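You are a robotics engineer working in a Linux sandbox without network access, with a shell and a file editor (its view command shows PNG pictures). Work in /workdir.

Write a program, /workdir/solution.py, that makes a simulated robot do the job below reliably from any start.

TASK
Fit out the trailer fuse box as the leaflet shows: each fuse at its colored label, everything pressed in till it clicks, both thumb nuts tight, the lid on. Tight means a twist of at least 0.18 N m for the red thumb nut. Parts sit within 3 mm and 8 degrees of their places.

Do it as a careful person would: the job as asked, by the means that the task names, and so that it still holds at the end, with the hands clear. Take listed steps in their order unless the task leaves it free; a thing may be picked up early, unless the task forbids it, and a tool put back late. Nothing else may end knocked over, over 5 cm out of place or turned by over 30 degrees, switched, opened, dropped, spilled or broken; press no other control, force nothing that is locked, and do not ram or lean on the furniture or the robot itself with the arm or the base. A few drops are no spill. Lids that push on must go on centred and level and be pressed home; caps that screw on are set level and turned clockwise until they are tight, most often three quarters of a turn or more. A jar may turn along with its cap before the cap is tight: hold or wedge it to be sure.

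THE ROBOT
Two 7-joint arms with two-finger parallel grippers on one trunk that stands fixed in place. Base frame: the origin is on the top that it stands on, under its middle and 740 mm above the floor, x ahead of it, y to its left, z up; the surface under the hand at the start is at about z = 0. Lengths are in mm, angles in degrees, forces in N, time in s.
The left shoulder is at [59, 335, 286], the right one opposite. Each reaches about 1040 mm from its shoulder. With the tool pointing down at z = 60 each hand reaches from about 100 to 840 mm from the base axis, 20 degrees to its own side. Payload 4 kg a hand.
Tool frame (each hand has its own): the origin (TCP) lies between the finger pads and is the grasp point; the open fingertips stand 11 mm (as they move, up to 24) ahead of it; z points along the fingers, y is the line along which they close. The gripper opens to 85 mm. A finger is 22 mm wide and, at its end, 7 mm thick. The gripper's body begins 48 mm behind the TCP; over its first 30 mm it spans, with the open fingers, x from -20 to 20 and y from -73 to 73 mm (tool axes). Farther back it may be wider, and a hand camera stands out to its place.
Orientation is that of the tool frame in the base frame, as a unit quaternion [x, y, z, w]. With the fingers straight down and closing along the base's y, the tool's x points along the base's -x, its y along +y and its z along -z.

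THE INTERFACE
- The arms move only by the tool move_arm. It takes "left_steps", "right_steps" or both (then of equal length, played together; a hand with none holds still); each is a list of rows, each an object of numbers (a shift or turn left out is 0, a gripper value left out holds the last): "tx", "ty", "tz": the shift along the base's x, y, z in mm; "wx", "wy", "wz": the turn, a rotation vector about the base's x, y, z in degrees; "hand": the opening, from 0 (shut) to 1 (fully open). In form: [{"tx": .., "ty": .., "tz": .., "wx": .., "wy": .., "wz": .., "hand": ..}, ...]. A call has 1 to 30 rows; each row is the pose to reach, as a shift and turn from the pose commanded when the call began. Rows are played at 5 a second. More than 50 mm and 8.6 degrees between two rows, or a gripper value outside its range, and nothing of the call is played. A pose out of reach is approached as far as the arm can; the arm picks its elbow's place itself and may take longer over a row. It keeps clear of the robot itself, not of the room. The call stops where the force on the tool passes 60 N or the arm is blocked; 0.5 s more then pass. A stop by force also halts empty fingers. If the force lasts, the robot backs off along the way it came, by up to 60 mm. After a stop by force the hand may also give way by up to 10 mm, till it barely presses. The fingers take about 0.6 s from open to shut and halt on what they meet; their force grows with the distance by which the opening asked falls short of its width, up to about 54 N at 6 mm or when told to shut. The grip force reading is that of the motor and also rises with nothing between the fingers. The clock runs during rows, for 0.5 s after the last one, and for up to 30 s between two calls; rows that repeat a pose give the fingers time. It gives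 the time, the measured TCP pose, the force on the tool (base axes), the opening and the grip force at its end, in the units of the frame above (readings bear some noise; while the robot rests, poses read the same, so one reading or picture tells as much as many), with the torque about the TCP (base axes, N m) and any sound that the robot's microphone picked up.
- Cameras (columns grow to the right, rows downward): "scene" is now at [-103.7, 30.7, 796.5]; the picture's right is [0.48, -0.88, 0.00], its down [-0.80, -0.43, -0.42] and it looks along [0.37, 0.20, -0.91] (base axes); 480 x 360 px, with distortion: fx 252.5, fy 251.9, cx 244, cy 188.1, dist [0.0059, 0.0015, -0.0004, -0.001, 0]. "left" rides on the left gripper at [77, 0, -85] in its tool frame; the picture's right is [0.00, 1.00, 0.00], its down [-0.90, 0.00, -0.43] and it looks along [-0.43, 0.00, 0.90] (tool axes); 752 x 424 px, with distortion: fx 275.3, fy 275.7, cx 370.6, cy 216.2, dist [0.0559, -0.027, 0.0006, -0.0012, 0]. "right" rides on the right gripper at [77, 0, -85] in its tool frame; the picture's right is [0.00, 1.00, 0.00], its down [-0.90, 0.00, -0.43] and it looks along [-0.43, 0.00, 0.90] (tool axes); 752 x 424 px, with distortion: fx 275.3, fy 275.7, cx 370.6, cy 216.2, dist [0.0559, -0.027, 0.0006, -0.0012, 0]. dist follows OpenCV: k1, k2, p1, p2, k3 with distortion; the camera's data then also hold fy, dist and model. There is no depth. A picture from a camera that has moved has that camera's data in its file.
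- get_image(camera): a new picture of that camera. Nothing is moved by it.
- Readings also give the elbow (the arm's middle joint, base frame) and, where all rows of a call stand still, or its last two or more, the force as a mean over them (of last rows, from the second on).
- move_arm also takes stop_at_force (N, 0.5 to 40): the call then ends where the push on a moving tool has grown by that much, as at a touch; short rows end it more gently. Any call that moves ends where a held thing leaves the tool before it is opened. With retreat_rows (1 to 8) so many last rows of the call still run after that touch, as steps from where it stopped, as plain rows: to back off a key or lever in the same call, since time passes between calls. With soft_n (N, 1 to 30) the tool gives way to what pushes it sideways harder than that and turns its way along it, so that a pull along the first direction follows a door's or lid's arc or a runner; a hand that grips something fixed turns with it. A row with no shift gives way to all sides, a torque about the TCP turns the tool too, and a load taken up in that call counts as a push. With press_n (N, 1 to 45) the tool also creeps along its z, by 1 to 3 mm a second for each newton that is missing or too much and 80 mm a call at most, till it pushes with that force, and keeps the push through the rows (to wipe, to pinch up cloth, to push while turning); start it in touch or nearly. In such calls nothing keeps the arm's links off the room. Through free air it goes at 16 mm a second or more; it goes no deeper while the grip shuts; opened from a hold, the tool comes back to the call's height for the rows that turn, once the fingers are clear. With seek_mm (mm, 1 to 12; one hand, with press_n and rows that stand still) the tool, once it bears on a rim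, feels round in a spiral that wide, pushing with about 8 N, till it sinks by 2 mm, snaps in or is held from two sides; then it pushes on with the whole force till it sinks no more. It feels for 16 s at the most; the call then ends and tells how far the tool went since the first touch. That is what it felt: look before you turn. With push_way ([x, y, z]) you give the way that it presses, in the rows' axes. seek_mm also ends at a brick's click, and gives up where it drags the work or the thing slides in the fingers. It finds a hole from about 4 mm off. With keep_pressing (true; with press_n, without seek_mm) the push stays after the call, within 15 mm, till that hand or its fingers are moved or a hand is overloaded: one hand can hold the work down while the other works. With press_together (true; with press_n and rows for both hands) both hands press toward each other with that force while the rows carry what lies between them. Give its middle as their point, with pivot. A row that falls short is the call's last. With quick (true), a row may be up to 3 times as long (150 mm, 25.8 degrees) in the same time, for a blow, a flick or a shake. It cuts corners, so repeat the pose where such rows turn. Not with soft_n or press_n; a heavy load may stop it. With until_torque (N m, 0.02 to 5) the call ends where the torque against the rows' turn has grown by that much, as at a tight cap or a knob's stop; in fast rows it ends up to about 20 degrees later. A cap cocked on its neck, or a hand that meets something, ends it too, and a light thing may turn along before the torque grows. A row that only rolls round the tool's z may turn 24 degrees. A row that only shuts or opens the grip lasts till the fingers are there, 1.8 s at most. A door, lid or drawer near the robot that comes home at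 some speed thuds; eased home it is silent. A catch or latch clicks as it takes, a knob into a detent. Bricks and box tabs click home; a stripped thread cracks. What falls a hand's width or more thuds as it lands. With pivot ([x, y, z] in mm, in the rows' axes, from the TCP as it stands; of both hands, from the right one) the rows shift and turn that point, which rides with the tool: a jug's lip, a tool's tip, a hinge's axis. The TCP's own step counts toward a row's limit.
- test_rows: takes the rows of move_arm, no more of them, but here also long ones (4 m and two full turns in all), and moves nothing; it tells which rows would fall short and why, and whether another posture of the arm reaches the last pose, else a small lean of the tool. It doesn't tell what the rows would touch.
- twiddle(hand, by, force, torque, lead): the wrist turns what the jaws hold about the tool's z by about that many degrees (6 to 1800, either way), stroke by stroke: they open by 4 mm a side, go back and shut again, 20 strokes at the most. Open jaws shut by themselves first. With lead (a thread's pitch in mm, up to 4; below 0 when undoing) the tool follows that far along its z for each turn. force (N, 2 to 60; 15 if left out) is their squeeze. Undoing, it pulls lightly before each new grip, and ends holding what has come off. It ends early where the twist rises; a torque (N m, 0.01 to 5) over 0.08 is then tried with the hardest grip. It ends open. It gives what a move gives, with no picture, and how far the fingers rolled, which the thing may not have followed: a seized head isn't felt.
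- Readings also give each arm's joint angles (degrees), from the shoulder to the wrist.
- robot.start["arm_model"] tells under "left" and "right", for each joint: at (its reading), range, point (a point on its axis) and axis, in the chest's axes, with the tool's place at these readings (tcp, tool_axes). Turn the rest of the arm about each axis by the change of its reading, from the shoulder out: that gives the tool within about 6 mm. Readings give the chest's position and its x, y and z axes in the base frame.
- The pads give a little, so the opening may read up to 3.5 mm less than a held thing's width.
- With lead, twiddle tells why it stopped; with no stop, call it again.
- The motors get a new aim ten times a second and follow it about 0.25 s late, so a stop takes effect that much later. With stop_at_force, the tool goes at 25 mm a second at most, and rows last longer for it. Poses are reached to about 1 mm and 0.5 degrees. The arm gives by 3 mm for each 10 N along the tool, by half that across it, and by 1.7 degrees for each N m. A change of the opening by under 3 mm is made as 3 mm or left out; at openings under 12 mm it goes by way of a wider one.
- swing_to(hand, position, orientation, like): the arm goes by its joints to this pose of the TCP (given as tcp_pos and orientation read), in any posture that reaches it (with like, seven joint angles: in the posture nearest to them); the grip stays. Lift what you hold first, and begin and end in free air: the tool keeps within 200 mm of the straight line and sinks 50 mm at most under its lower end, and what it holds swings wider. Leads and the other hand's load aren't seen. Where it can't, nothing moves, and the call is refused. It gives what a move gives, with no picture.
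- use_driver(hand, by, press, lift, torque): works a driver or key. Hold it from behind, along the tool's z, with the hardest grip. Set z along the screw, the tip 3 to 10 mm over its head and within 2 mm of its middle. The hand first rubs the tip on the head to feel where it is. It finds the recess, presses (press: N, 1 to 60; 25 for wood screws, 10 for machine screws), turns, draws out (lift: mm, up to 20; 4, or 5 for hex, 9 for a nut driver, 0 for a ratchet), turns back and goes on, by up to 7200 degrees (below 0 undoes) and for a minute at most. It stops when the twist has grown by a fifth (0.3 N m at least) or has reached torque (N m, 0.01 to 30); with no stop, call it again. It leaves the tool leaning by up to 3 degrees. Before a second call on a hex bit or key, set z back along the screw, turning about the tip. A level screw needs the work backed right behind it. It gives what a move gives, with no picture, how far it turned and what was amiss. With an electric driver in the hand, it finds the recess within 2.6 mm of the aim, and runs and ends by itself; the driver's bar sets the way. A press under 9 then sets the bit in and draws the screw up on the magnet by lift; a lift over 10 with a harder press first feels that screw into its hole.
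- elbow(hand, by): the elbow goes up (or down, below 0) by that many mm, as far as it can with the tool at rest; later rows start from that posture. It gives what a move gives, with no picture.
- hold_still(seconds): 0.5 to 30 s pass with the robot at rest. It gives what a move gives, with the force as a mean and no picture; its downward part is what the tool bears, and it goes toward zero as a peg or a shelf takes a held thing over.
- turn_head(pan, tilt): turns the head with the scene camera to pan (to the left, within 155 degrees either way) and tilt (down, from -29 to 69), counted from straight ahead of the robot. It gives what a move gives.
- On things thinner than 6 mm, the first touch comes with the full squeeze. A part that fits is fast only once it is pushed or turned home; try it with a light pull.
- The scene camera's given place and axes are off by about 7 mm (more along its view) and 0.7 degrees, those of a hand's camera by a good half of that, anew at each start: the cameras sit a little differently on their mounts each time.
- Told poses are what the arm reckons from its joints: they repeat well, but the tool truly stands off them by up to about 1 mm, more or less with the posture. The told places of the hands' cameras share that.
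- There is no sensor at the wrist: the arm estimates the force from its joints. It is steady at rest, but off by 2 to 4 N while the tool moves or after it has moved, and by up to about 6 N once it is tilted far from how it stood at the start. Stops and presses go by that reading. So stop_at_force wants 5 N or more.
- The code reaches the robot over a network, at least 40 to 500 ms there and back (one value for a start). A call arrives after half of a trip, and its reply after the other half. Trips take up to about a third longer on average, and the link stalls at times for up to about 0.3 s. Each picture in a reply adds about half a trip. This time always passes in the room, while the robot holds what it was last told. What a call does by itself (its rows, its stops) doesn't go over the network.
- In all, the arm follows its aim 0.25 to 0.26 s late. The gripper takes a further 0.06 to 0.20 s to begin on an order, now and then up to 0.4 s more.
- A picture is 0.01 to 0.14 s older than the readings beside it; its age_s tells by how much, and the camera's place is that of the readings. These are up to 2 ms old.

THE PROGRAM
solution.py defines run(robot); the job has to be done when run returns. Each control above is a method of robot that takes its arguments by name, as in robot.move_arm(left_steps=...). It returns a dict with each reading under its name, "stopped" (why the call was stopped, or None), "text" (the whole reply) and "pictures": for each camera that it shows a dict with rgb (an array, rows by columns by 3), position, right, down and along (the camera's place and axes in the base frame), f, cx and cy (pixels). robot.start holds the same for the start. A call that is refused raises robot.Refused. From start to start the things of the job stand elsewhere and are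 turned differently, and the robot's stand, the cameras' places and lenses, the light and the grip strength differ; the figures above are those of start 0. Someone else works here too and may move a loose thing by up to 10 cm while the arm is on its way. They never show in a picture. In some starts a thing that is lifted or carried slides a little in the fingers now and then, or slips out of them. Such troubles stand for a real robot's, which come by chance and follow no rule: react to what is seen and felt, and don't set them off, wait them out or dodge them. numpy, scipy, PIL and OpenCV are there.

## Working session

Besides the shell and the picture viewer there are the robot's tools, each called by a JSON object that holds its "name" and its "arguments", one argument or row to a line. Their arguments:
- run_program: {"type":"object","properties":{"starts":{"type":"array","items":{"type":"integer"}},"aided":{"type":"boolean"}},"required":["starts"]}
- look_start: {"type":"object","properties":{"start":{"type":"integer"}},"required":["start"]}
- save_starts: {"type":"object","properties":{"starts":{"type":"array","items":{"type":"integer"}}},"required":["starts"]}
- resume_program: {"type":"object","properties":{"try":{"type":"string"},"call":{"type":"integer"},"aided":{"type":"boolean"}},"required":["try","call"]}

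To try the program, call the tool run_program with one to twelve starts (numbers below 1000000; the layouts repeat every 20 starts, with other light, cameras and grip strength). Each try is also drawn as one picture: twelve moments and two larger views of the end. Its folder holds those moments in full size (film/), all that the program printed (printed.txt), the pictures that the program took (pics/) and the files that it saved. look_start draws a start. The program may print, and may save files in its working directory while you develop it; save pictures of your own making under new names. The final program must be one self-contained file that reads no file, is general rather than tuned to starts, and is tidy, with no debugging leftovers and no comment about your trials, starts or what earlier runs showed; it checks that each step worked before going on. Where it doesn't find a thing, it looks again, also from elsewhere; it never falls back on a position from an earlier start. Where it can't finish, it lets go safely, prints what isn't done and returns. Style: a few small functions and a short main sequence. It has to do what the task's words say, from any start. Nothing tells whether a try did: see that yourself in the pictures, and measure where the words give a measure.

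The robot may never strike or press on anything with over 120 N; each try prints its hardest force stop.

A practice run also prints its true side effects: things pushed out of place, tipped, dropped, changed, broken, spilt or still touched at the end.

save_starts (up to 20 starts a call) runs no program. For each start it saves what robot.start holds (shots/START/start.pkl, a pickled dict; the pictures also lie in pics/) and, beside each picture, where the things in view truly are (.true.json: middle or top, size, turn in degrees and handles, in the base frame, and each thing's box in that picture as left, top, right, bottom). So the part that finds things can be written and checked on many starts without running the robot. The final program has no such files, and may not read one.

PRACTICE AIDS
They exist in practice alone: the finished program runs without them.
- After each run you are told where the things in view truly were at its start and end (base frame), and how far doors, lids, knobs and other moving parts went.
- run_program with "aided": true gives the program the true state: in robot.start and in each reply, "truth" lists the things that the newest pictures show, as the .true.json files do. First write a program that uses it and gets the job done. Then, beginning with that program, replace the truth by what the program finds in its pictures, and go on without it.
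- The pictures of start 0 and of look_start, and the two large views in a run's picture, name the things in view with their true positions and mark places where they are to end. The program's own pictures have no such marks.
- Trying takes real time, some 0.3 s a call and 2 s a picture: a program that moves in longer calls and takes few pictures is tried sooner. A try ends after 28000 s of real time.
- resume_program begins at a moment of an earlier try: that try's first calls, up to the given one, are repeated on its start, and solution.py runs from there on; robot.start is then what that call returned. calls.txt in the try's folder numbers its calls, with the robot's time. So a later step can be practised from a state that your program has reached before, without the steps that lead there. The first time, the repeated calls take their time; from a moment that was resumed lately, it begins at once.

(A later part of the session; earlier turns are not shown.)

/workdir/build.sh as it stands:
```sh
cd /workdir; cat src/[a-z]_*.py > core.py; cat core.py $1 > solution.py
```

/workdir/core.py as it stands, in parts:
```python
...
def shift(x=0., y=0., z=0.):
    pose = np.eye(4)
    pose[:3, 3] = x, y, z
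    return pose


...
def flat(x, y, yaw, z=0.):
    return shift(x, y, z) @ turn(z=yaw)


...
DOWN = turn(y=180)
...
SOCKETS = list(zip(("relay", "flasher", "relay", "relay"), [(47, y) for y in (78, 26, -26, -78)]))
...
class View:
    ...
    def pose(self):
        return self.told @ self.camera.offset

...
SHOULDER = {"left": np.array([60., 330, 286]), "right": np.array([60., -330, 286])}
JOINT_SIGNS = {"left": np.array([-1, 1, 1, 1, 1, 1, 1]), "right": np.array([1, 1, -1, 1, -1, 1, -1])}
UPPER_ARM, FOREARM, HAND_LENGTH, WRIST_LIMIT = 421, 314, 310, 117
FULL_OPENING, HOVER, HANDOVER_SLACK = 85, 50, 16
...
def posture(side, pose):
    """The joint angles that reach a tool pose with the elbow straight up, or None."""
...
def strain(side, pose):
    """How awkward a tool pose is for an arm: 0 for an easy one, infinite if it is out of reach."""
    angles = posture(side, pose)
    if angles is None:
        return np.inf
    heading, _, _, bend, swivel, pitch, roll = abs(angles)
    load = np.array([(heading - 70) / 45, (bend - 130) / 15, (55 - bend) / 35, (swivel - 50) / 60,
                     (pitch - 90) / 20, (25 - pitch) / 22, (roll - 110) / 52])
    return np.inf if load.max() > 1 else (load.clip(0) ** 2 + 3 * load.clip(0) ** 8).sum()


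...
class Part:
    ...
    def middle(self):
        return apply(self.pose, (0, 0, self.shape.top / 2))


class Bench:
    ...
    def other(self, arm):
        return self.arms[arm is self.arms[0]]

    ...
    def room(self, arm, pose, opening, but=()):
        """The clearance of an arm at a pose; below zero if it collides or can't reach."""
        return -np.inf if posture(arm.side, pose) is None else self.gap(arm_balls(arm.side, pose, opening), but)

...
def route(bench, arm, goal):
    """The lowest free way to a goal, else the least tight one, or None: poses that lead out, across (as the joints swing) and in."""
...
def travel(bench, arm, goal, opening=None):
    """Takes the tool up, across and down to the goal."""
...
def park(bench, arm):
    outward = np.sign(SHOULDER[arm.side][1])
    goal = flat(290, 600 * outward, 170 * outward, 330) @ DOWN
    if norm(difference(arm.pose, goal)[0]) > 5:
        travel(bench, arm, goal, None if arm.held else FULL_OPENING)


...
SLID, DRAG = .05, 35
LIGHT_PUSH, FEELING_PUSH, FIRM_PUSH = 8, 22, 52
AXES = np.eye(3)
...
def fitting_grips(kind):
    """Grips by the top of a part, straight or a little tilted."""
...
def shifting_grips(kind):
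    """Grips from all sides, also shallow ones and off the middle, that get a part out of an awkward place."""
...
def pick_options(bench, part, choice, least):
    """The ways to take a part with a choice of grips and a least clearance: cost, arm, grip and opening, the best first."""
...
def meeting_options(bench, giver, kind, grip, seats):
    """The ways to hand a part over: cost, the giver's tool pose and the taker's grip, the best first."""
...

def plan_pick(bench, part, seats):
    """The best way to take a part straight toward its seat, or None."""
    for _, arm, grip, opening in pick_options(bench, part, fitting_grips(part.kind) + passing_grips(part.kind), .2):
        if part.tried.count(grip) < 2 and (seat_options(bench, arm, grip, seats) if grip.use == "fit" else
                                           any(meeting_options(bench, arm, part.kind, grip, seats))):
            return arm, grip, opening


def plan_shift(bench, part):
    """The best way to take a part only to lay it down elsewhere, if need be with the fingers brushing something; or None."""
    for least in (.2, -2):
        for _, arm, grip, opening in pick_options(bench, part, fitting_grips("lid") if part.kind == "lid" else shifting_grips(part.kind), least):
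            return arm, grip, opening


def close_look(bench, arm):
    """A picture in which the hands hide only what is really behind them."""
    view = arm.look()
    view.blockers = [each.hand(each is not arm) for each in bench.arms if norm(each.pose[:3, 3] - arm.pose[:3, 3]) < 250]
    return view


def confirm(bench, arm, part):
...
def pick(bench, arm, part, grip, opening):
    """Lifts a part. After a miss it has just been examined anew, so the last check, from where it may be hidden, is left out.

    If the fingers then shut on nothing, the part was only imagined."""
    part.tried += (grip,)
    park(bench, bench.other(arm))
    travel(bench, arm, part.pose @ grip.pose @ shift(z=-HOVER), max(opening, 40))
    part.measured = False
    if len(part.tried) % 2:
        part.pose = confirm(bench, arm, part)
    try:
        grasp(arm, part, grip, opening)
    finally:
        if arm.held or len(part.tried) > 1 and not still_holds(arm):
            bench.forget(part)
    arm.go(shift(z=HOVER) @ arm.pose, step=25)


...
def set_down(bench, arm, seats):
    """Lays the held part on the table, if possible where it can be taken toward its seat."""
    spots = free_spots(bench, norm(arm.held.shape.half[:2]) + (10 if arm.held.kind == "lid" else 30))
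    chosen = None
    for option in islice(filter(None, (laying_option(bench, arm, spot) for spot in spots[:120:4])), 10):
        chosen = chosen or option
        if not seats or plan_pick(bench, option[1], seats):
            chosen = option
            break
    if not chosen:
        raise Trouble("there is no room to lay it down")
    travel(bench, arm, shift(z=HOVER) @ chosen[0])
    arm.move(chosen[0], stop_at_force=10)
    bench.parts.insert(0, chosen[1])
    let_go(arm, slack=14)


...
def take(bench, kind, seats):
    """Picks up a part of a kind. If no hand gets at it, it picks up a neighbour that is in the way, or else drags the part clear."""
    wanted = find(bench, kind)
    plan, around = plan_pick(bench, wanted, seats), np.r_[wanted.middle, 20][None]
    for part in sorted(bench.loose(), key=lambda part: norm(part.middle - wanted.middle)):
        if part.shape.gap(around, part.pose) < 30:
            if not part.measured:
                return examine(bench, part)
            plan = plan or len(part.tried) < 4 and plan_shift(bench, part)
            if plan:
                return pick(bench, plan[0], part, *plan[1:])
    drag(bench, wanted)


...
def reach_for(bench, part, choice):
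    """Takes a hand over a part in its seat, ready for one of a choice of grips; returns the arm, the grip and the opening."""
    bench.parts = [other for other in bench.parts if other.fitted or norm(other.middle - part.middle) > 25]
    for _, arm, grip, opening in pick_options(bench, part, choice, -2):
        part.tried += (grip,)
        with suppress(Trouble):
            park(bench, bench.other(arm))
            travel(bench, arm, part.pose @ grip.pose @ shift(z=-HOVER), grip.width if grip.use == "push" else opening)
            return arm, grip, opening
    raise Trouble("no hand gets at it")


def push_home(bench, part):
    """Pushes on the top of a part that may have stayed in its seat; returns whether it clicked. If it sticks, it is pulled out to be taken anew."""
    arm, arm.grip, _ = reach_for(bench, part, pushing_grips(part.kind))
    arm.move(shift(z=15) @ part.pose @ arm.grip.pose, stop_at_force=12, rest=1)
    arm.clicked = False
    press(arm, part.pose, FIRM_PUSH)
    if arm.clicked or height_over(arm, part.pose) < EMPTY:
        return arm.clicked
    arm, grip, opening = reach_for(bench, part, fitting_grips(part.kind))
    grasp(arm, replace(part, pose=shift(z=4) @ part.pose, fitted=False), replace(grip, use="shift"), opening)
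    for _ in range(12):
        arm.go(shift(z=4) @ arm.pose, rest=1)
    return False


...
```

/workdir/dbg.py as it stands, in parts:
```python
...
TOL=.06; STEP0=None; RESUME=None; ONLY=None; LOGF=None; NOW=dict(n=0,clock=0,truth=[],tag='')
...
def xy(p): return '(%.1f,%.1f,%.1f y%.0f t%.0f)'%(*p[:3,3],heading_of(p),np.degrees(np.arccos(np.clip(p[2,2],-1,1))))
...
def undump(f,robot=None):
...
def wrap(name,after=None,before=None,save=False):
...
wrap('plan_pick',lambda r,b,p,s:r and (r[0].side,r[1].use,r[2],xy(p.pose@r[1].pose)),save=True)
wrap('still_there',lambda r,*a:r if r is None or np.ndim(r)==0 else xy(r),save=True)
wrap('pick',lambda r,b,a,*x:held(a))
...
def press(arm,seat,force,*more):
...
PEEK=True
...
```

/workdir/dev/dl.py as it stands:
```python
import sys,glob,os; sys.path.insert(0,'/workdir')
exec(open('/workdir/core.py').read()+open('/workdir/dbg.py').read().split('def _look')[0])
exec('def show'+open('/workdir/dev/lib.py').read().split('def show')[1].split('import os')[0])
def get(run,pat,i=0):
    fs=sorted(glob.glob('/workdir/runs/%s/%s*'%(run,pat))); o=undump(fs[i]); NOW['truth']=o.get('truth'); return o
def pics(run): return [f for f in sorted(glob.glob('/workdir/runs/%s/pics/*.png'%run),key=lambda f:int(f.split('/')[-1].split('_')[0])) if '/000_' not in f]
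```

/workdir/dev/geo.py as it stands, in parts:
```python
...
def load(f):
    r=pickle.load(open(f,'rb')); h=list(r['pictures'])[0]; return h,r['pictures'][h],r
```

```bash
cd /workdir && cat > tmp/t1.py <<'E'
exec(open('/workdir/dev/dl.py').read())
import pickle
s=pickle.load(open('shots/19/start.pkl','rb')); m=s['arm_model']['right']; print(str(m)[:600])
# pull-out in 321
b=undump('runs/062_start321/ck_03.pk')['bench']
for run in ('062_start321','062_start339','062_start329','062_start324','062_start377'):
  b=undump('runs/%s/ck_04.pk'%run)['bench']; fitted=[p for p in b.parts if p.fitted]
  out=[]
  for kind,place in SOCKETS:
    part=Part(kind,b.arms[0].box@flat(*place,0,35),True,True)
    keep=b.parts; b.parts=[p for p in keep if norm(p.middle-part.middle)>25]
    out.append(len(pick_options(b,part,fitting_grips(kind),-2))); b.parts=keep
  print(run,out)
b=undump('runs/062_start321/ck_03.pk')['bench']; part=Part('relay',b.arms[0].box@flat(47,-78,0,35),True,True)
for arm in b.arms:
  for g in fitting_grips('relay'):
    p=part.pose@g.pose
    if posture(arm.side,p) is None: continue
    print(arm.side,'%.1f'%g.cost,'%.1f'%strain(arm.side,p),[round(b.room(arm,p,g.width+s,[part]),1) for s in (0,7,11,16)],round(b.room(arm,p@shift(z=-HOVER),g.width+16,[part]),1))
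print([(p.kind,xy(p.pose)) for p in b.parts if norm(p.middle-part.middle)<130])
E
python tmp/t1.py
```

```text
{'at': [-54.96, 38.94, -90.43, 100.78, 39.44, 81.85, 137.5], 'range': [[-175.0, 175.0], [-126.0, 126.0], [-175.0, 175.0], [2.0, 145.0], [-175.0, 175.0], [-117.0, 117.0], [-175.0, 175.0]], 'point': [[60.0, -330.0, -128.3], [55.6, -333.1, 0.0], [126.3, -445.0, 163.7], [199.3, -549.2, 331.3], [349.3, -406.6, 306.0], [426.9, -336.0, 291.0], [427.0, -335.9, 123.6]], 'axis': [[0.0, 0.0, 1.0], [0.8187, 0.5742, 0.0], [-0.3609, 0.5146, -0.7778], [-0.4527, 0.6324, 0.6285], [-0.7335, -0.665, 0.1408], [-0.6717, 0.7408, -0.0006], [-0.0012, -0.0002, 1.0]], 'slides': [False, False, False, False, False, False
062_start321 [15, 21, 36, 42]
062_start339 [48, 45, 45, 42]
062_start329 [60, 60, 48, 42]
062_start324 [12, 18, 30, 36]
062_start377 [15, 21, 33, 42]
left 0.0 1.2 [np.float64(-5.5), np.float64(-5.3), np.float64(-7.1), np.float64(-7.0)] 30.0
left 0.0 0.2 [np.float64(-5.5), np.float64(-5.3), np.float64(-7.1), np.float64(-7.0)] 30.0
left 3.0 inf [np.float64(-6.5), np.float64(-5.7), np.float64(-7.0), np.float64(-7.6)] 30.0
left 3.0 0.0 [np.float64(-6.5), np.float64(-5.7), np.float64(-7.0), np.float64(-7.6)] 30.0
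left 5.6 inf [np.float64(-7.5), np.float64(-6.9), np.float64(-7.1), np.float64(-8.5)] 30.0
left 5.6 0.0 [np.float64(-7.5), np.float64(-6.9), np.float64(-7.1), np.float64(-8.5)] 30.0
right 0.0 0.0 [np.float64(-5.5), np.float64(-5.3), np.float64(-7.1), np.float64(-7.0)] 30.0
right 0.0 0.0 [np.float64(-5.5), np.float64(-5.3), np.float64(-7.1), np.float64(-7.0)] 30.0
right 3.0 0.1 [np.float64(-6.5), np.float64(-5.7), np.float64(-7.0), np.float64(-7.6)] 30.0
right 3.0 0.0 [np.float64(-6.5), np.float64(-5.7), np.float64(-7.0), np.float64(-7.6)] 30.0
right 3.0 0.0 [np.float64(-1.7), np.float64(-4.8), np.float64(-6.3), np.float64(-5.5)] 30.0
right 3.0 0.0 [np.float64(-1.7), np.float64(-4.8), np.float64(-6.3), np.float64(-5.5)] 30.0
right 5.6 0.2 [np.float64(-7.5), np.float64(-6.9), np.float64(-7.1), np.float64(-8.5)] 30.0
right 5.6 0.0 [np.float64(-7.5), np.float64(-6.9), np.float64(-7.1), np.float64(-8.5)] 30.0
right 5.6 0.1 [np.float64(-1.1), np.float64(-2.8), np.float64(-2.5), np.float64(-2.1)] 30.0
right 5.6 0.1 [np.float64(-1.1), np.float64(-2.8), np.float64(-2.5), np.float64(-2.1)] 30.0
[('orange', '(250.9,122.0,8.5 y-3 t90)'), ('orange', '(388.9,138.0,4.5 y72 t90)'), ('flasher', '(296.5,297.3,35.0 y0 t0)'), ('relay', '(315.6,161.2,33.3 y-178 t6)'), ('relay', '(296.0,244.6,35.0 y0 t0)')]
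```

```bash
cd /workdir && cat > tmp/t2.py <<'E'
exec(open('/workdir/dev/dl.py').read())
import time
o=undump('runs/062_start339/a_0469_plan_shift.pk'); b,part=o['args']
print(xy(part.pose))
def strain2(side, pose):
    angles = posture(side, pose)
    if angles is None: return np.inf
    heading, _, _, bend, swivel, pitch, roll = abs(angles)
    load = np.array([np.interp(heading,(70,110,160),(0,.9,1.01)), (bend - 130) / 15, (55 - bend) / 35, (swivel - 50) / 60,
                     (pitch - 90) / 20, (25 - pitch) / 22, (roll - 110) / 52])
    return np.inf if load.max() > 1 else (load.clip(0) ** 2 + 3 * load.clip(0) ** 8).sum()
old=strain; base=part.pose.copy()
for d in [(0,0),(0,40),(0,-40),(30,70),(60,90),(40,-60),(-20,0),(90,-30),(110,-60),(130,-20)]:
    part.pose=shift(*d)@base; row=[]
    for strain in (old,strain2):
        r=plan_shift(b,part)
        if r:
            g=part.pose@r[1].pose; w=route(b,r[0],g@shift(z=-HOVER)); row.append((r[0].side,posture(r[0].side,g).round().astype(int).tolist(),bool(w)))
        else: row.append(None)
    print(part.middle.round(),row)
E
python tmp/t2.py
```

```text
(-66.6,-160.8,13.5 y135 t87)
[ -76. -170.   14.] [None, ('right', [126, 31, 0, 144, -10, 11, 19], True)]
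[ -76. -130.   14.] [None, ('right', [122, 31, 0, 140, -6, 14, 109], True)]
[ -76. -210.   14.] [None, ('right', [133, 35, 0, 136, -4, 28, 6], True)]
[ -46. -100.   14.] [('left', [89, 50, 0, 92, -23, 57, 152], False), ('right', [149, 38, 0, 141, 67, 28, 11], True)]
[-16. -80.  14.] [('left', [85, 49, 0, 94, -22, 57, 156], False), ('left', [85, 49, 0, 94, -22, 57, 156], False)]
[ -36. -230.   14.] [('left', [88, 46, 0, 111, -100, 21, 144], False), ('right', [131, 43, 0, 131, 0, 41, 5], True)]
[ -96. -170.   14.] [None, ('right', [132, 46, 0, 115, -1, 54, 4], True)]
[  14. -200.   14.] [('left', [89, 43, 0, 107, -33, 18, 77], False), ('left', [89, 43, 0, 107, -33, 18, 77], False)]
[  34. -230.   14.] [('left', [79, 47, 0, 110, -88, 24, 141], False), ('left', [79, 47, 0, 110, -88, 24, 141], False)]
[  54. -190.   14.] [('left', [85, 42, 0, 107, -34, 19, -98], False), ('left', [85, 42, 0, 107, -34, 19, -98], False)]
```

```bash
cd /workdir && cat >> dev/dl.py <<'E'
def put(a,p,w=85):
    a.pose=p; a.reply=dict(a.reply); a.reply[a.side+'_joint angles']=posture(a.side,p); a.reply[a.side+'_tcp_pos']=p[:3,3]; a.reply[a.side+'_orientation']=Rotation.from_matrix(p[:3,:3]).as_quat(); a.reply[a.side+'_gripper_width']=w
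def parked(b):
    for a in b.arms: s=np.sign(SHOULDER[a.side][1]); put(a,flat(290,600*s,170*s,330)@DOWN)
E
sed -i 's/^print(xy(part.pose))/parked(b)/' tmp/t2.py; python tmp/t2.py; grep "plan_pick (\|plan_shift (" runs/061_start339/log.txt | head -8 | sed 's/np.float64//g'
```

```text
[ -76. -170.   14.] [None, ('right', [126, 31, 0, 144, -10, 11, 19], True)]
[ -76. -130.   14.] [None, ('right', [122, 31, 0, 140, -6, 14, 109], True)]
[ -76. -210.   14.] [None, ('right', [133, 35, 0, 136, -4, 28, 6], True)]
[ -46. -100.   14.] [('left', [89, 50, 0, 92, -23, 57, 152], True), ('left', [89, 50, 0, 92, -23, 57, 152], True)]
[-16. -80.  14.] [('left', [85, 49, 0, 94, -22, 57, 156], True), ('left', [85, 49, 0, 94, -22, 57, 156], True)]
[ -36. -230.   14.] [('left', [88, 46, 0, 111, -100, 21, 144], True), ('right', [131, 43, 0, 131, 0, 41, 5], False)]
[ -96. -170.   14.] [None, ('right', [132, 46, 0, 115, -1, 54, 4], False)]
[  14. -200.   14.] [('left', [89, 43, 0, 107, -33, 18, 77], True), ('left', [89, 43, 0, 107, -33, 18, 77], True)]
[  34. -230.   14.] [('left', [79, 47, 0, 110, -88, 24, 141], True), ('left', [79, 47, 0, 110, -88, 24, 141], True)]
[  54. -190.   14.] [('left', [85, 42, 0, 107, -34, 19, -98], True), ('left', [85, 42, 0, 107, -34, 19, -98], True)]
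 < plan_pick ('right', 'hand over', (47.0), '(192.1,140.2,29.0 y72 t180)')
 < plan_shift ('left', 'shift', (30.5), (46.5), '(38.3,-211.1,26.2 y78 t165)')
 < plan_pick ('right', 'hand over', (46.5), '(133.5,143.9,29.0 y120 t180)')
 < plan_pick ('right', 'hand over', (46.5), '(133.3,144.1,29.0 y120 t180)')
 < plan_shift ('left', 'shift', (31.0), (47.0), '(-7.8,-175.1,27.0 y-133 t150)')
 < plan_pick ('right', 'hand over', (47.0), '(127.5,154.3,29.0 y120 t180)')
 < plan_pick ('right', 'hand over', (47.0), '(118.5,169.5,29.0 y119 t180)')
 < plan_shift ('right', 'shift', (31.0), (47.0), '(97.0,53.7,27.0 y70 t150)')
```

```bash
cd /workdir && python - <<'E'
def sub(f,a,b):
    s=open(f).read(); assert s.count(a)==1,(f,a,s.count(a)); open(f,'w').write(s.replace(a,b))
sub('src/c_arm.py','    return np.inf if load.max() > 1 else','    return np.inf if heading > HEADING_LIMIT or load[1:].max() > 1 else')
sub('src/c_arm.py','UPPER_ARM, FOREARM, HAND_LENGTH, WRIST_LIMIT = 421, 314, 310, 117','UPPER_ARM, FOREARM, HAND_LENGTH, HEADING_LIMIT, WRIST_LIMIT = 421, 314, 310, 145, 117')
sub('src/f_handle.py','LIGHT_PUSH, FEELING_PUSH, FIRM_PUSH = 8, 22, 52','LIGHT_PUSH, FEELING_PUSH, FINGERTIP_PUSH, FIRM_PUSH = 8, 22, 47, 52')
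sub('src/f_handle.py','''def plan_pick(bench, part, seats):
    """The best way to take a part straight toward its seat, or None."""''','''def pick_plans(bench, part, seats):
    """The ways to take a part straight toward its seat, the best first."""''')
sub('src/f_handle.py','''                                           any(meeting_options(bench, arm, part.kind, grip, seats))):
            return arm, grip, opening
''','''                                           any(meeting_options(bench, arm, part.kind, grip, seats))):
            yield arm, grip, opening
''')
sub('src/f_handle.py','''def plan_shift(bench, part):
    """The best way to take a part only to lay it down elsewhere, if need be with the fingers brushing something; or None."""''','''def shift_plans(bench, part):
    """The ways to take a part only to lay it down elsewhere; in the last of them the fingers brush something."""''')
sub('src/f_handle.py','''shifting_grips(part.kind), least):
            return arm, grip, opening
''','''shifting_grips(part.kind), least):
            yield arm, grip, opening


def feasible(bench, part, plans):
    """The first of the plans to take a part for which the arm has a free way, or None. It parks the other arm."""
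    for arm, grip, opening in islice(plans, 100):
        park(bench, bench.other(arm))
        if route(bench, arm, part.pose @ grip.pose @ shift(z=-HOVER)):
            return arm, grip, opening
''')
sub('src/f_handle.py','''    part.tried += (grip,)
    park(bench, bench.other(arm))
    travel(bench, arm, part.pose @ grip.pose @ shift(z=-HOVER), max(opening, 40))
''','''    part.tried += (grip,)
    travel(bench, arm, part.pose @ grip.pose @ shift(z=-HOVER), max(opening, 40))
''')
sub('src/f_handle.py','if not seats or plan_pick(bench, option[1], seats):','if not seats or any(pick_plans(bench, option[1], seats)):')
sub('src/f_handle.py','''    plan, around = plan_pick(bench, wanted, seats), np.r_[wanted.middle, 20][None]
''','''    plan, around = feasible(bench, wanted, pick_plans(bench, wanted, seats)), np.r_[wanted.middle, 20][None]
''')
sub('src/f_handle.py','len(part.tried) < 4 and plan_shift(bench, part)','len(part.tried) < 4 and feasible(bench, part, shift_plans(bench, part))')
sub('src/g_job.py','''    bench.parts = [other for other in bench.parts if other.fitted or norm(other.middle - part.middle) > 25]
''','''    bench.parts = [other for other in bench.parts if other.fitted or norm(other.middle - part.middle) > (25 if other.measured else 70)]
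''')
sub('src/g_job.py','press(arm, part.pose, FIRM_PUSH)','press(arm, part.pose, FINGERTIP_PUSH)')
sub('dbg.py',"wrap('still_there'","wrap('feasible',lambda r,b,p,s:r and (p.kind,r[0].side,r[1].use,round(r[2]),xy(p.pose@r[1].pose)))\nwrap('take',None,lambda *a:'',save=True)\nwrap('still_there'")
E
sed -i 's/< plan_\[a-z\]\* (/< feasible (/' lg
cat src/[a-z]_*.py > core.py; grep -n "plan_pick\|plan_shift" core.py; sed -n '/^def take(/,/^def fetch/p' core.py
cat > tmp/t2.py <<'E'
exec(open('/workdir/dev/dl.py').read())
import time
o=undump('runs/062_start339/a_0469_plan_shift.pk'); b,part=o['args']; parked(b); base=part.pose.copy()
for d in [(0,0),(0,40),(0,-40),(30,70),(60,90),(40,-60),(-20,0),(90,-30),(110,-60),(130,-20),(20,-80),(60,-90)]:
    part.pose=shift(*d)@base; t=time.process_time()
    r=feasible(b,part,shift_plans(b,part))
    print(part.middle.round(),r and (r[0].side,posture(r[0].side,part.pose@r[1].pose).round().astype(int).tolist(),xy(part.pose@r[1].pose)),'%.1fs'%(time.process_time()-t))
E
python tmp/t2.py
```

```text
def take(bench, kind, seats):
    """Picks up a part of a kind. If no hand gets at it, it picks up a neighbour that is in the way, or else drags the part clear."""
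    wanted = find(bench, kind)
    plan, around = feasible(bench, wanted, pick_plans(bench, wanted, seats)), np.r_[wanted.middle, 20][None]
    for part in sorted(bench.loose(), key=lambda part: norm(part.middle - wanted.middle)):
        if part.shape.gap(around, part.pose) < 30:
            if not part.measured:
                return examine(bench, part)
            plan = plan or len(part.tried) < 4 and feasible(bench, part, shift_plans(bench, part))
            if plan:
                return pick(bench, plan[0], part, *plan[1:])
    drag(bench, wanted)


def fetch(bench, kind, seats):
[ -76. -170.   14.] ('right', [126, 31, 0, 144, -10, 11, 19], '(-78.6,-158.6,27.2 y135 t175)') 2.5s
[ -76. -130.   14.] ('right', [121, 31, 0, 139, -6, 14, 20], '(-72.2,-124.9,27.9 y135 t175)') 2.6s
[ -76. -210.   14.] ('left', [130, 56, 0, 102, 79, 50, -155], '(-81.0,-196.3,25.3 y-42 t131)') 4.5s
[ -46. -100.   14.] ('left', [89, 50, 0, 92, -23, 57, 152], '(-37.2,-100.1,26.6 y134 t154)') 1.1s
[-16. -80.  14.] ('left', [85, 49, 0, 94, -22, 57, 156], '(0.4,-87.6,28.1 y134 t154)') 0.9s
[ -36. -230.   14.] ('left', [88, 46, 0, 111, -100, 21, 144], '(-30.1,-225.0,26.8 y-138 t147)') 1.0s
[ -96. -170.   14.] ('right', [129, 30, 0, 143, -11, 11, 107], '(-89.1,-163.8,28.8 y-135 t175)') 3.2s
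[  14. -200.   14.] ('left', [89, 43, 0, 107, -33, 18, 77], '(17.3,-197.4,28.5 y-136 t162)') 1.3s
[  34. -230.   14.] ('left', [79, 47, 0, 110, -88, 24, 141], '(39.9,-225.0,26.8 y-138 t147)') 1.1s
[  54. -190.   14.] ('left', [85, 42, 0, 107, -34, 19, -98], '(51.7,-192.5,34.5 y44 t162)') 1.8s
[ -56. -250.   14.] ('right', [136, 33, 0, 144, -8, 23, 6], '(-56.0,-240.8,32.8 y136 t160)') 47.0s
[ -16. -260.   14.] None 303.8s
```

```bash
cd /workdir && sed -i 's/islice(plans, 100)/islice(plans, 40)/' src/f_handle.py && grep "^STEP [34]" runs/062_start339/log.txt runs/062_start321/log.txt && cat > cfg.py <<'E'
TRIES=8; MAXFAIL=2; PEEK=False; RESUME='062_start339*'; ONLY=1; TOL=3
E
sh build.sh "dbg.py cfg.py"
```

```text
runs/062_start339/log.txt:STEP 3 relay at (47, -78) call 345 clock 754.0 cpu 119
runs/062_start339/log.txt:STEP 4 green at (-6, 80) call 473 clock 1210.5 cpu 272
runs/062_start321/log.txt:STEP 3 relay at (47, -78) call 358 clock 736.2 cpu 121
runs/062_start321/log.txt:STEP 4 green at (-6, 80) call 615 clock 1409.3 cpu 250
```

{"name": "resume_program", "arguments": {
  "try": "062_start339",
  "call": 345,
  "aided": true
}}

```text
start 339: the program ran to its end; ended at 1149 s after 144 calls; force stops 0; side effects: none; picture: runs/063_start339/film.png
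truly, at the start (base frame, mm): main fuse middle [139.0, -12.0, 29.0], turned -45.0 degrees; green blade fuse middle [102.0, -124.0, 27.0], turned -135.0 degrees; yellow blade fuse middle [166.0, -124.0, 27.0], turned -135.0 degrees; circuit breaker middle [101.0, -189.0, 32.0], turned -135.0 degrees; orange blade fuse middle [255.0, -10.0, 7.0], turned 69.0 degrees; blue blade fuse middle [199.0, -91.0, 27.0], turned -135.0 degrees; red blade fuse middle [167.0, -59.0, 27.0], turned -135.0 degrees; orange blade fuse middle [397.0, 3.0, 5.0], turned -33.0 degrees; yellow blade fuse middle [134.0, -92.0, 27.0], turned -135.0 degrees; green blade fuse middle [246.0, -231.0, 5.0], turned 121.0 degrees; circuit breaker middle [69.0, -157.0, 32.0], turned -135.0 degrees; plug-in relay middle [-8.0, -175.0, 14.0], turned 32.0 degrees; turn signal flasher middle [37.0, -217.0, 14.0], turned -102.0 degrees; plug-in relay middle [193.0, 145.0, 14.0], turned -43.0 degrees; plug-in relay middle [95.0, 53.0, 14.0], turned 58.0 degrees; red thumb nut middle [76.0, -76.0, 32.0], turned -135.0 degrees
truly, at the end (base frame, mm): main fuse middle [139.0, -12.0, 29.0], turned -45.0 degrees; green blade fuse middle [102.0, -124.0, 27.0], turned -135.0 degrees; yellow blade fuse middle [166.0, -124.0, 27.0], turned -135.0 degrees; circuit breaker middle [101.0, -189.0, 32.0], turned -135.0 degrees; orange blade fuse middle [255.0, -10.0, 7.0], turned 69.0 degrees; blue blade fuse middle [199.0, -91.0, 27.0], turned -135.0 degrees; red blade fuse middle [167.0, -59.0, 27.0], turned -135.0 degrees; orange blade fuse middle [397.0, 3.0, 5.0], turned -33.0 degrees; yellow blade fuse middle [134.0, -92.0, 27.0], turned -135.0 degrees; green blade fuse middle [246.0, -231.0, 5.0],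 turned 121.0 degrees; circuit breaker middle [69.0, -157.0, 32.0], turned -135.0 degrees; plug-in relay middle [345.0, 68.0, 43.0], turned -135.0 degrees; turn signal flasher middle [418.0, 142.0, 45.0], turned -135.0 degrees; plug-in relay middle [455.0, 178.0, 43.0], turned -135.0 degrees; plug-in relay middle [381.0, 105.0, 43.0], turned -135.0 degrees; red thumb nut middle [76.0, -76.0, 32.0], turned -135.0 degrees
relay at (47, -78): the arm fell short
relay at (47, -78): the arm fell short
relay at (47, -78): the arm fell short
relay at (47, -78): the arm fell short
relay at (47, -78): no hand gets at it
```

```bash
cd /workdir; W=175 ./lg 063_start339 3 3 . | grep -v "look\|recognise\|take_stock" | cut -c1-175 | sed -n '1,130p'
```

```text
STEP 3 relay at (47, -78) call 345 clock 754.0 cpu 0
 > take 
 > examine 
 > travel ('left', '(290.0,600.0,330.0 y-10 t180)')
 #346 756s move_ l n1 -> [382.7 103.1 110.8] F [0.6 -2.3 1.8] w 13.6 
 #347 760s swing l n0 -> [289.4 600.4 329.9] F [0. -2. 2.2] w 13.6 
 #348 762s move_ l n1 -> [289.6 600.4 329.6] F [-0.1 -1.9 2.1] w 85.3 
 > travel ('right', '(43.4,-130.7,182.0 y-140 t180)')
 #349 764s move_ r n4 -> [192.4 -485.4 329.7] F [-0.7 -1.3 0.3] w 85.3 
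 #350 771s swing r n0 -> [43.9 -130.9 182.2] F [1. -0.6 -0.5] w 85.3 
 #351 772s move_ r n1 -> [44. -131. 182.2] F [0.7 -0.3 0. ] w 85.3 
 > travel ('right', '(16.6,-153.2,182.0 y40 t180)')
 #353 774s move_ r n4 -> [43.6 -131. 329.8] F [0.9 0.4 -1.2] w 84.7 
 #354 784s swing r n0 -> [16.9 -153.3 329.9] F [0.6 -0.6 -0.9] w 85.3 
 #355 786s move_ r n5 -> [17.2 -153.7 182.6] F [0.7 -1. -0.1] w 85.3 
 > travel ('right', '(37.3,-117.7,182.0 y-40 t180)')
 #357 791s swing r n0 -> [37.9 -117.6 182.2] F [0.7 -0.5 -0.4] w 85.3 
 #358 792s move_ r n1 -> [37.8 -117.7 182.3] F [0.5 -0.4 -0.5] w 85.3 
 < measure ('relay', False, 'est [-9 -176 14] y137 t90 | err [62.1 -9.6 0. ] true y31.0 t90')
 < measure ('relay', True, 'est [-80 -176 14] y136 t90 | err [-8.8 -9.9 0. ] true y31.0 t90')
 < examine 
 < feasible None
 > travel ('right', '(290.0,-600.0,330.0 y10 t180)')
 #360 804s move_ r n5 -> [37.5 -117.6 400.1] F [0.2 0.1 -1.9] w 84.7 
 #361 814s swing r n0 -> [290.5 -599.9 399.9] F [0.2 0.1 -0.9] w 85.3 
 #362 815s move_ r n3 -> [290.6 -599.6 330.4] F [-0.1 0.6 -0.4] w 85.3 
 < feasible ('relay', 'left', 'shift', 55, '(-88.1,-168.0,24.0 y136 t135)')
 > travel ('left', '(-113.7,-143.5,59.3 y136 t135)')
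 #363 828s swing l n0 -> [-257.8 184.1 329.5] F [0.7 -1. 1.7] w 85.3 
 #364 832s move_ l n11 -> [-149.7 -110.1 108.3] F [0.4 -2. 2.1] w 55.1 
 ! travel the arm fell short
 ! pick the arm fell short
 ! take the arm fell short
 > recover 
 #365 833s swing l n0 -> [-149.8 -110.1 108.2] F [0. -1.7 2.4] w 55.1 
 #366 834s move_ l n2 -> [-149.7 -110.1 108.2] F [0.1 -1.7 2.3] w 64.3 
 #367 835s move_ l n2 -> [-174.7 -84.9 144. ] F [-0.5 -1.9 1.8] w 64.3 
 #368 836s swing r n0 -> [290.6 -599.6 330.5] F [-0.3 0.2 -1.3] w 85.3 
 < recover 
 > take 
 < feasible None
 < feasible ('relay', 'left', 'shift', 55, '(-88.1,-168.0,24.0 y-44 t135)')
 > travel ('left', '(-113.7,-143.5,59.3 y-44 t135)')
 #369 swing_to REFUSED it found no way there; nothing moved
 #370 swing_to REFUSED it found no way there; nothing moved
 #371 844s move_ l n26 -> [-149. -109.2 107.6] F [0.8 -1. 2.9] w 55.1 
 ! travel the arm fell short
 ! pick the arm fell short
 ! take the arm fell short
 > recover 
 #372 845s swing l n0 -> [-148.7 -109.3 107.5] F [0.7 -1.6 1.9] w 55.1 
 #373 846s move_ l n2 -> [-148.8 -109.3 107.5] F [0.7 -1.5 1.9] w 64.3 
 #374 847s move_ l n2 -> [-174.4 -83.9 143.3] F [1. -2.5 1.7] w 64.3 
 #375 848s swing r n0 -> [290.5 -599.6 330.5] F [-0.5 0.2 -1.3] w 85.3 
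 < recover 
 > take 
 < feasible None
 < feasible ('relay', 'left', 'shift', 55, '(-88.1,-168.0,24.0 y136 t135)')
 > travel ('left', '(-113.7,-143.5,59.3 y136 t135)')
 #376 swing_to REFUSED it found no way there; nothing moved
 #377 swing_to REFUSED it found no way there; nothing moved
 #378 856s move_ l n26 -> [-149.3 -110.2 108.2] F [-0.4 -1.8 1.8] w 55.1 
 ! travel the arm fell short
 ! pick the arm fell short
 ! take the arm fell short
 > recover 
 #379 856s swing l n0 -> [-150.3 -110. 108.1] F [-0.3 -1.5 2.4] w 55.1 
 #380 858s move_ l n2 -> [-150.4 -110. 108.1] F [0.2 -1.7 2.3] w 64.3 
 #381 859s move_ l n2 -> [-176.1 -85.6 144.2] F [1. -1.1 3. ] w 64.3 
 #382 860s swing r n0 -> [290.5 -599.6 330.5] F [-0.4 0.2 -1.4] w 85.3 
 < recover 
 > take 
 < feasible None
 < feasible ('relay', 'left', 'shift', 55, '(-89.9,-166.2,26.5 y136 t135)')
 > travel ('left', '(-115.5,-141.8,61.8 y136 t135)')
 #383 swing_to REFUSED it found no way there; nothing moved
 #384 swing_to REFUSED it found no way there; nothing moved
 #385 862s move_ l n4 -> [-149.6 -110.1 106.9] F [0.8 -2.2 1.8] w 55.1 
 ! travel the arm fell short
 ! pick the arm fell short
 ! take the arm fell short
 > recover 
 #386 863s swing l n0 -> [-150.8 -110.4 107. ] F [0.6 -1.6 2.6] w 55.1 
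 #387 864s move_ l n2 -> [-150.7 -110.3 106.9] F [0.8 -1.7 2.7] w 64.3 
 #388 866s move_ l n2 -> [-175.9 -85.4 142.9] F [0.6 -2.5 2.3] w 64.3 
 #389 866s swing r n0 -> [290.5 -599.6 330.5] F [-0.4 0.1 -1.2] w 85.3 
 < recover 
 > take 
 < feasible None
 ! take no hand gets at it
 > recover 
 #390 893s swing l n0 -> [-176.1 -85.6 142.9] F [0.3 -1.5 2.3] w 64.3 
 #391 894s move_ l n2 -> [-176.1 -85.7 143. ] F [0.4 -1.4 2.3] w 73.1 
 #392 896s move_ l n2 -> [-201.7 -60.6 179.1] F [-0.3 -1.1 2.1] w 73.1 
 #393 896s swing r n0 -> [290.5 -599.6 330.5] F [-0.3 0. -1.2] w 85.3 
 < recover 
 > take 
 > examine 
 > travel ('left', '(136.0,-214.5,112.0 y180 t180)')
 #394 913s move_ l n8 -> [-275.6 217.6 399.6] F [-0.1 -1.7 2.6] w 73.1 
 #395 swing_to REFUSED it found no way there; nothing moved
 #396 920s swing l n0 -> [321. 692.1 380. ] F [-0.2 -0.5 2.2] w 73.1 
 #397 926s swing l n0 -> [136. -214.3 399.9] F [1.4 -0.7 1.1] w 73.1 
 #398 928s move_ l n7 -> [136.2 -214.2 111.7] F [0.8 -0.1 1.9] w 85.3 
 > travel ('left', '(139.8,-200.6,112.0 y-80 t180)')
 #400 935s swing l n0 -> [117.8 -52. 112. ] F [0.6 -1.6 2.1] w 85.3 
 #401 936s move_ l n5 -> [140.4 -200.5 112. ] F [0.7 -1.2 1.3] w 85.3 
 > travel ('left', '(98.6,-200.8,112.0 y20 t180)')
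 #403 939s move_ l n4 -> [117.4 -51.8 111.8] F [-0.3 -1.2 1.3] w 85.3 
 #404 945s swing l n0 -> [99. -200.9 111.8] F [0.2 -1.7 0.7] w 85.3 
 #405 946s move_ l n1 -> [99. -201. 112.2] F [0.4 -1.7 0.6] w 85.3 
 < measure ('relay', False, 'est [55 -215 14] y77 t90 | err [125.9 -48.6 0. ] true y31.0 t90')
 < examine 
 > examine 
 > travel ('left', '(290.0,600.0,330.0 y-10 t180)')
 #407 961s swing l n0 -> [289.6 600.5 329.8] F [0.7 -0.8 1.2] w 85.3 
 #408 962s move_ l n1 -> [289.7 600.3 329.7] F [0.8 -0.9 1.2] w 85.3 
 > travel ('right', '(-18.7,-121.9,112.0 y-140 t180)')
 #409 964s move_ r n4 -> [193.6 -485.3 400. ] F [0.6 -1.4 -0.4] w 84.7 
 #410 972s swing r n0 -> [-18.4 -122.2 400.1] F [0.8 0.1 -0.6] w 85.3 
 #411 975s move_ r n7 -> [-18.2 -121.5 111.6] F [0.5 -1. 0.5] w 85.3 
 > travel ('right', '(-18.7,-121.9,112.0 y-140 t180)')
 #413 976s move_ r n1 -> [-18.3 -121.4 111.7] F [0.5 -1. 0.5] w 85.3 
 > travel ('right', '(2.6,-156.2,182.0 y100 t180)')
 #415 983s swing r n0 -> [2.6 -156.1 181.8] F [0.1 -0.8 -1.2] w 85.3 
 #416 984s move_ r n1 -> [2.5 -156.1 181.9] F [0.1 -0.8 -1.2] w 85.3 
 < measure ('relay', True, 'est [-71 -167 14] y133 t90 | err [-0. -1.2 0. ] true y31.0 t90')
 < examine 
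 < feasible None
 < feasible ('relay', 'right', 'shift', 55, '(-74.6,-163.4,27.6 y133 t165)')
```

```bash
cd /workdir && python - <<'E'
def sub(f,a,b):
    s=open(f).read(); assert s.count(a)==1,(f,a,s.count(a)); open(f,'w').write(s.replace(a,b))
sub('src/c_arm.py','    return np.inf if heading > HEADING_LIMIT or load[1:].max() > 1 else','    return np.inf if heading > np.interp(bend, (125, 135), (115, 145)) or load[1:].max() > 1 else')
sub('src/c_arm.py','UPPER_ARM, FOREARM, HAND_LENGTH, HEADING_LIMIT, WRIST_LIMIT = 421, 314, 310, 145, 117','UPPER_ARM, FOREARM, HAND_LENGTH, WRIST_LIMIT = 421, 314, 310, 117')
sub('src/c_arm.py','0 for an easy one, infinite if it is out of reach."""','0 for an easy one, infinite if it is out of reach. Only a folded arm may head far back."""')
E
sh build.sh "dbg.py cfg.py"; python tmp/t2.py; awk 'length>150' core.py
```

```text
[ -76. -170.   14.] ('right', [126, 31, 0, 144, -10, 11, 19], '(-78.6,-158.6,27.2 y135 t175)') 2.4s
[ -76. -130.   14.] ('right', [121, 31, 0, 139, -6, 14, 20], '(-72.2,-124.9,27.9 y135 t175)') 2.6s
[ -76. -210.   14.] ('right', [133, 35, 0, 136, -4, 28, 6], '(-74.8,-202.4,27.2 y136 t160)') 4.2s
[ -46. -100.   14.] ('left', [89, 50, 0, 92, -23, 57, 152], '(-37.2,-100.1,26.6 y134 t154)') 1.1s
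[-16. -80.  14.] ('left', [85, 49, 0, 94, -22, 57, 156], '(0.4,-87.6,28.1 y134 t154)') 1.0s
[ -36. -230.   14.] ('left', [88, 46, 0, 111, -100, 21, 144], '(-30.1,-225.0,26.8 y-138 t147)') 0.8s
[ -96. -170.   14.] ('right', [129, 30, 0, 143, -11, 11, 107], '(-89.1,-163.8,28.8 y-135 t175)') 2.9s
[  14. -200.   14.] ('left', [89, 43, 0, 107, -33, 18, 77], '(17.3,-197.4,28.5 y-136 t162)') 1.3s
[  34. -230.   14.] ('left', [79, 47, 0, 110, -88, 24, 141], '(39.9,-225.0,26.8 y-138 t147)') 1.1s
[  54. -190.   14.] ('left', [85, 42, 0, 107, -34, 19, -98], '(51.7,-192.5,34.5 y44 t162)') 2.0s
[ -56. -250.   14.] ('right', [136, 33, 0, 144, -8, 23, 6], '(-56.0,-240.8,32.8 y136 t160)') 3.0s
[ -16. -260.   14.] None 158.2s
```

{"name": "resume_program", "arguments": {
  "try": "062_start339",
  "call": 345,
  "aided": true
}}

```text
start 339: the program ran to its end; ended at 977 s after 86 calls; force stops 0; side effects: none; picture: runs/064_start339/film.png
truly, at the start (base frame, mm): main fuse middle [139.0, -12.0, 29.0], turned -45.0 degrees; green blade fuse middle [102.0, -124.0, 27.0], turned -135.0 degrees; yellow blade fuse middle [166.0, -124.0, 27.0], turned -135.0 degrees; circuit breaker middle [101.0, -189.0, 32.0], turned -135.0 degrees; orange blade fuse middle [255.0, -10.0, 7.0], turned 69.0 degrees; blue blade fuse middle [199.0, -91.0, 27.0], turned -135.0 degrees; red blade fuse middle [167.0, -59.0, 27.0], turned -135.0 degrees; orange blade fuse middle [397.0, 3.0, 5.0], turned -33.0 degrees; yellow blade fuse middle [134.0, -92.0, 27.0], turned -135.0 degrees; green blade fuse middle [246.0, -231.0, 5.0], turned 121.0 degrees; circuit breaker middle [69.0, -157.0, 32.0], turned -135.0 degrees; plug-in relay middle [-8.0, -175.0, 14.0],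 turned 32.0 degrees; turn signal flasher middle [37.0, -217.0, 14.0], turned -102.0 degrees; plug-in relay middle [193.0, 145.0, 14.0], turned -43.0 degrees; plug-in relay middle [95.0, 53.0, 14.0], turned 58.0 degrees; red thumb nut middle [76.0, -76.0, 32.0], turned -135.0 degrees
truly, at the end (base frame, mm): main fuse middle [139.0, -12.0, 29.0], turned -45.0 degrees; green blade fuse middle [102.0, -124.0, 27.0], turned -135.0 degrees; yellow blade fuse middle [166.0, -124.0, 27.0], turned -135.0 degrees; circuit breaker middle [101.0, -189.0, 32.0], turned -135.0 degrees; orange blade fuse middle [255.0, -10.0, 7.0], turned 69.0 degrees; blue blade fuse middle [199.0, -91.0, 27.0], turned -135.0 degrees; red blade fuse middle [167.0, -59.0, 27.0], turned -135.0 degrees; orange blade fuse middle [397.0, 3.0, 5.0], turned -33.0 degrees; yellow blade fuse middle [134.0, -92.0, 27.0], turned -135.0 degrees; green blade fuse middle [246.0, -231.0, 5.0], turned 121.0 degrees; circuit breaker middle [69.0, -157.0, 32.0], turned -135.0 degrees; plug-in relay middle [344.0, 68.0, 43.0], turned -135.0 degrees; turn signal flasher middle [418.0, 142.0, 45.0], turned -135.0 degrees; plug-in relay middle [455.0, 178.0, 43.0], turned -135.0 degrees; plug-in relay middle [381.0, 105.0, 43.0], turned -135.0 degrees; red thumb nut middle [76.0, -76.0, 32.0], turned -135.0 degrees
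```

```bash
cd /workdir && echo 'TRIES=8; MAXFAIL=2; PEEK=False' > cfg.py && sh build.sh "" && mkdir -p old/src13 && cp src/*.py old/src13/ && cp solution.py old/solution_065.py && python - <<'E'
import ast,re,collections
s=open('solution.py').read(); t=ast.parse(s)
names=[n.name for n in ast.walk(t) if isinstance(n,(ast.FunctionDef,ast.ClassDef))]+[x.id for n in t.body if isinstance(n,ast.Assign) for g in n.targets for x in ast.walk(g) if isinstance(x,ast.Name)]+[(a.asname or a.name) for n in t.body if isinstance(n,(ast.Import,ast.ImportFrom)) for a in n.names]
print('unused:',[n for n in set(names) if len(re.findall(r'\b%s\b'%n,s))<2 and not n.startswith('__')])
print('long:',[i for i,l in enumerate(s.split('\n'),1) if len(l)>150],'lines',s.count('\n'))
print([l for l in s.split('\n') if re.search(r'\bopen\(|truth|pickle|imwrite|print\(',l)])
import builtins
defined=set(names)|set(dir(builtins))|{x.id for x in ast.walk(t) if isinstance(x,ast.Name) and isinstance(x.ctx,ast.Store)}|{a.arg for a in ast.walk(t) if isinstance(a,ast.arg)}|{h.name for h in ast.walk(t) if isinstance(h,ast.ExceptHandler)}
print('undefined:',{x.id for x in ast.walk(t) if isinstance(x,ast.Name)}-defined)
E
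diff old/solution_055.py solution.py | grep -c '^[<>]'
```

```text
unused: []
long: [] lines 1558
['            print(f"{name}: {trouble}")', '    print("Not done: " + "; ".join(step[0] for step in todo) if todo else "The fuse box is fitted out.")']
undefined: set()
62
```

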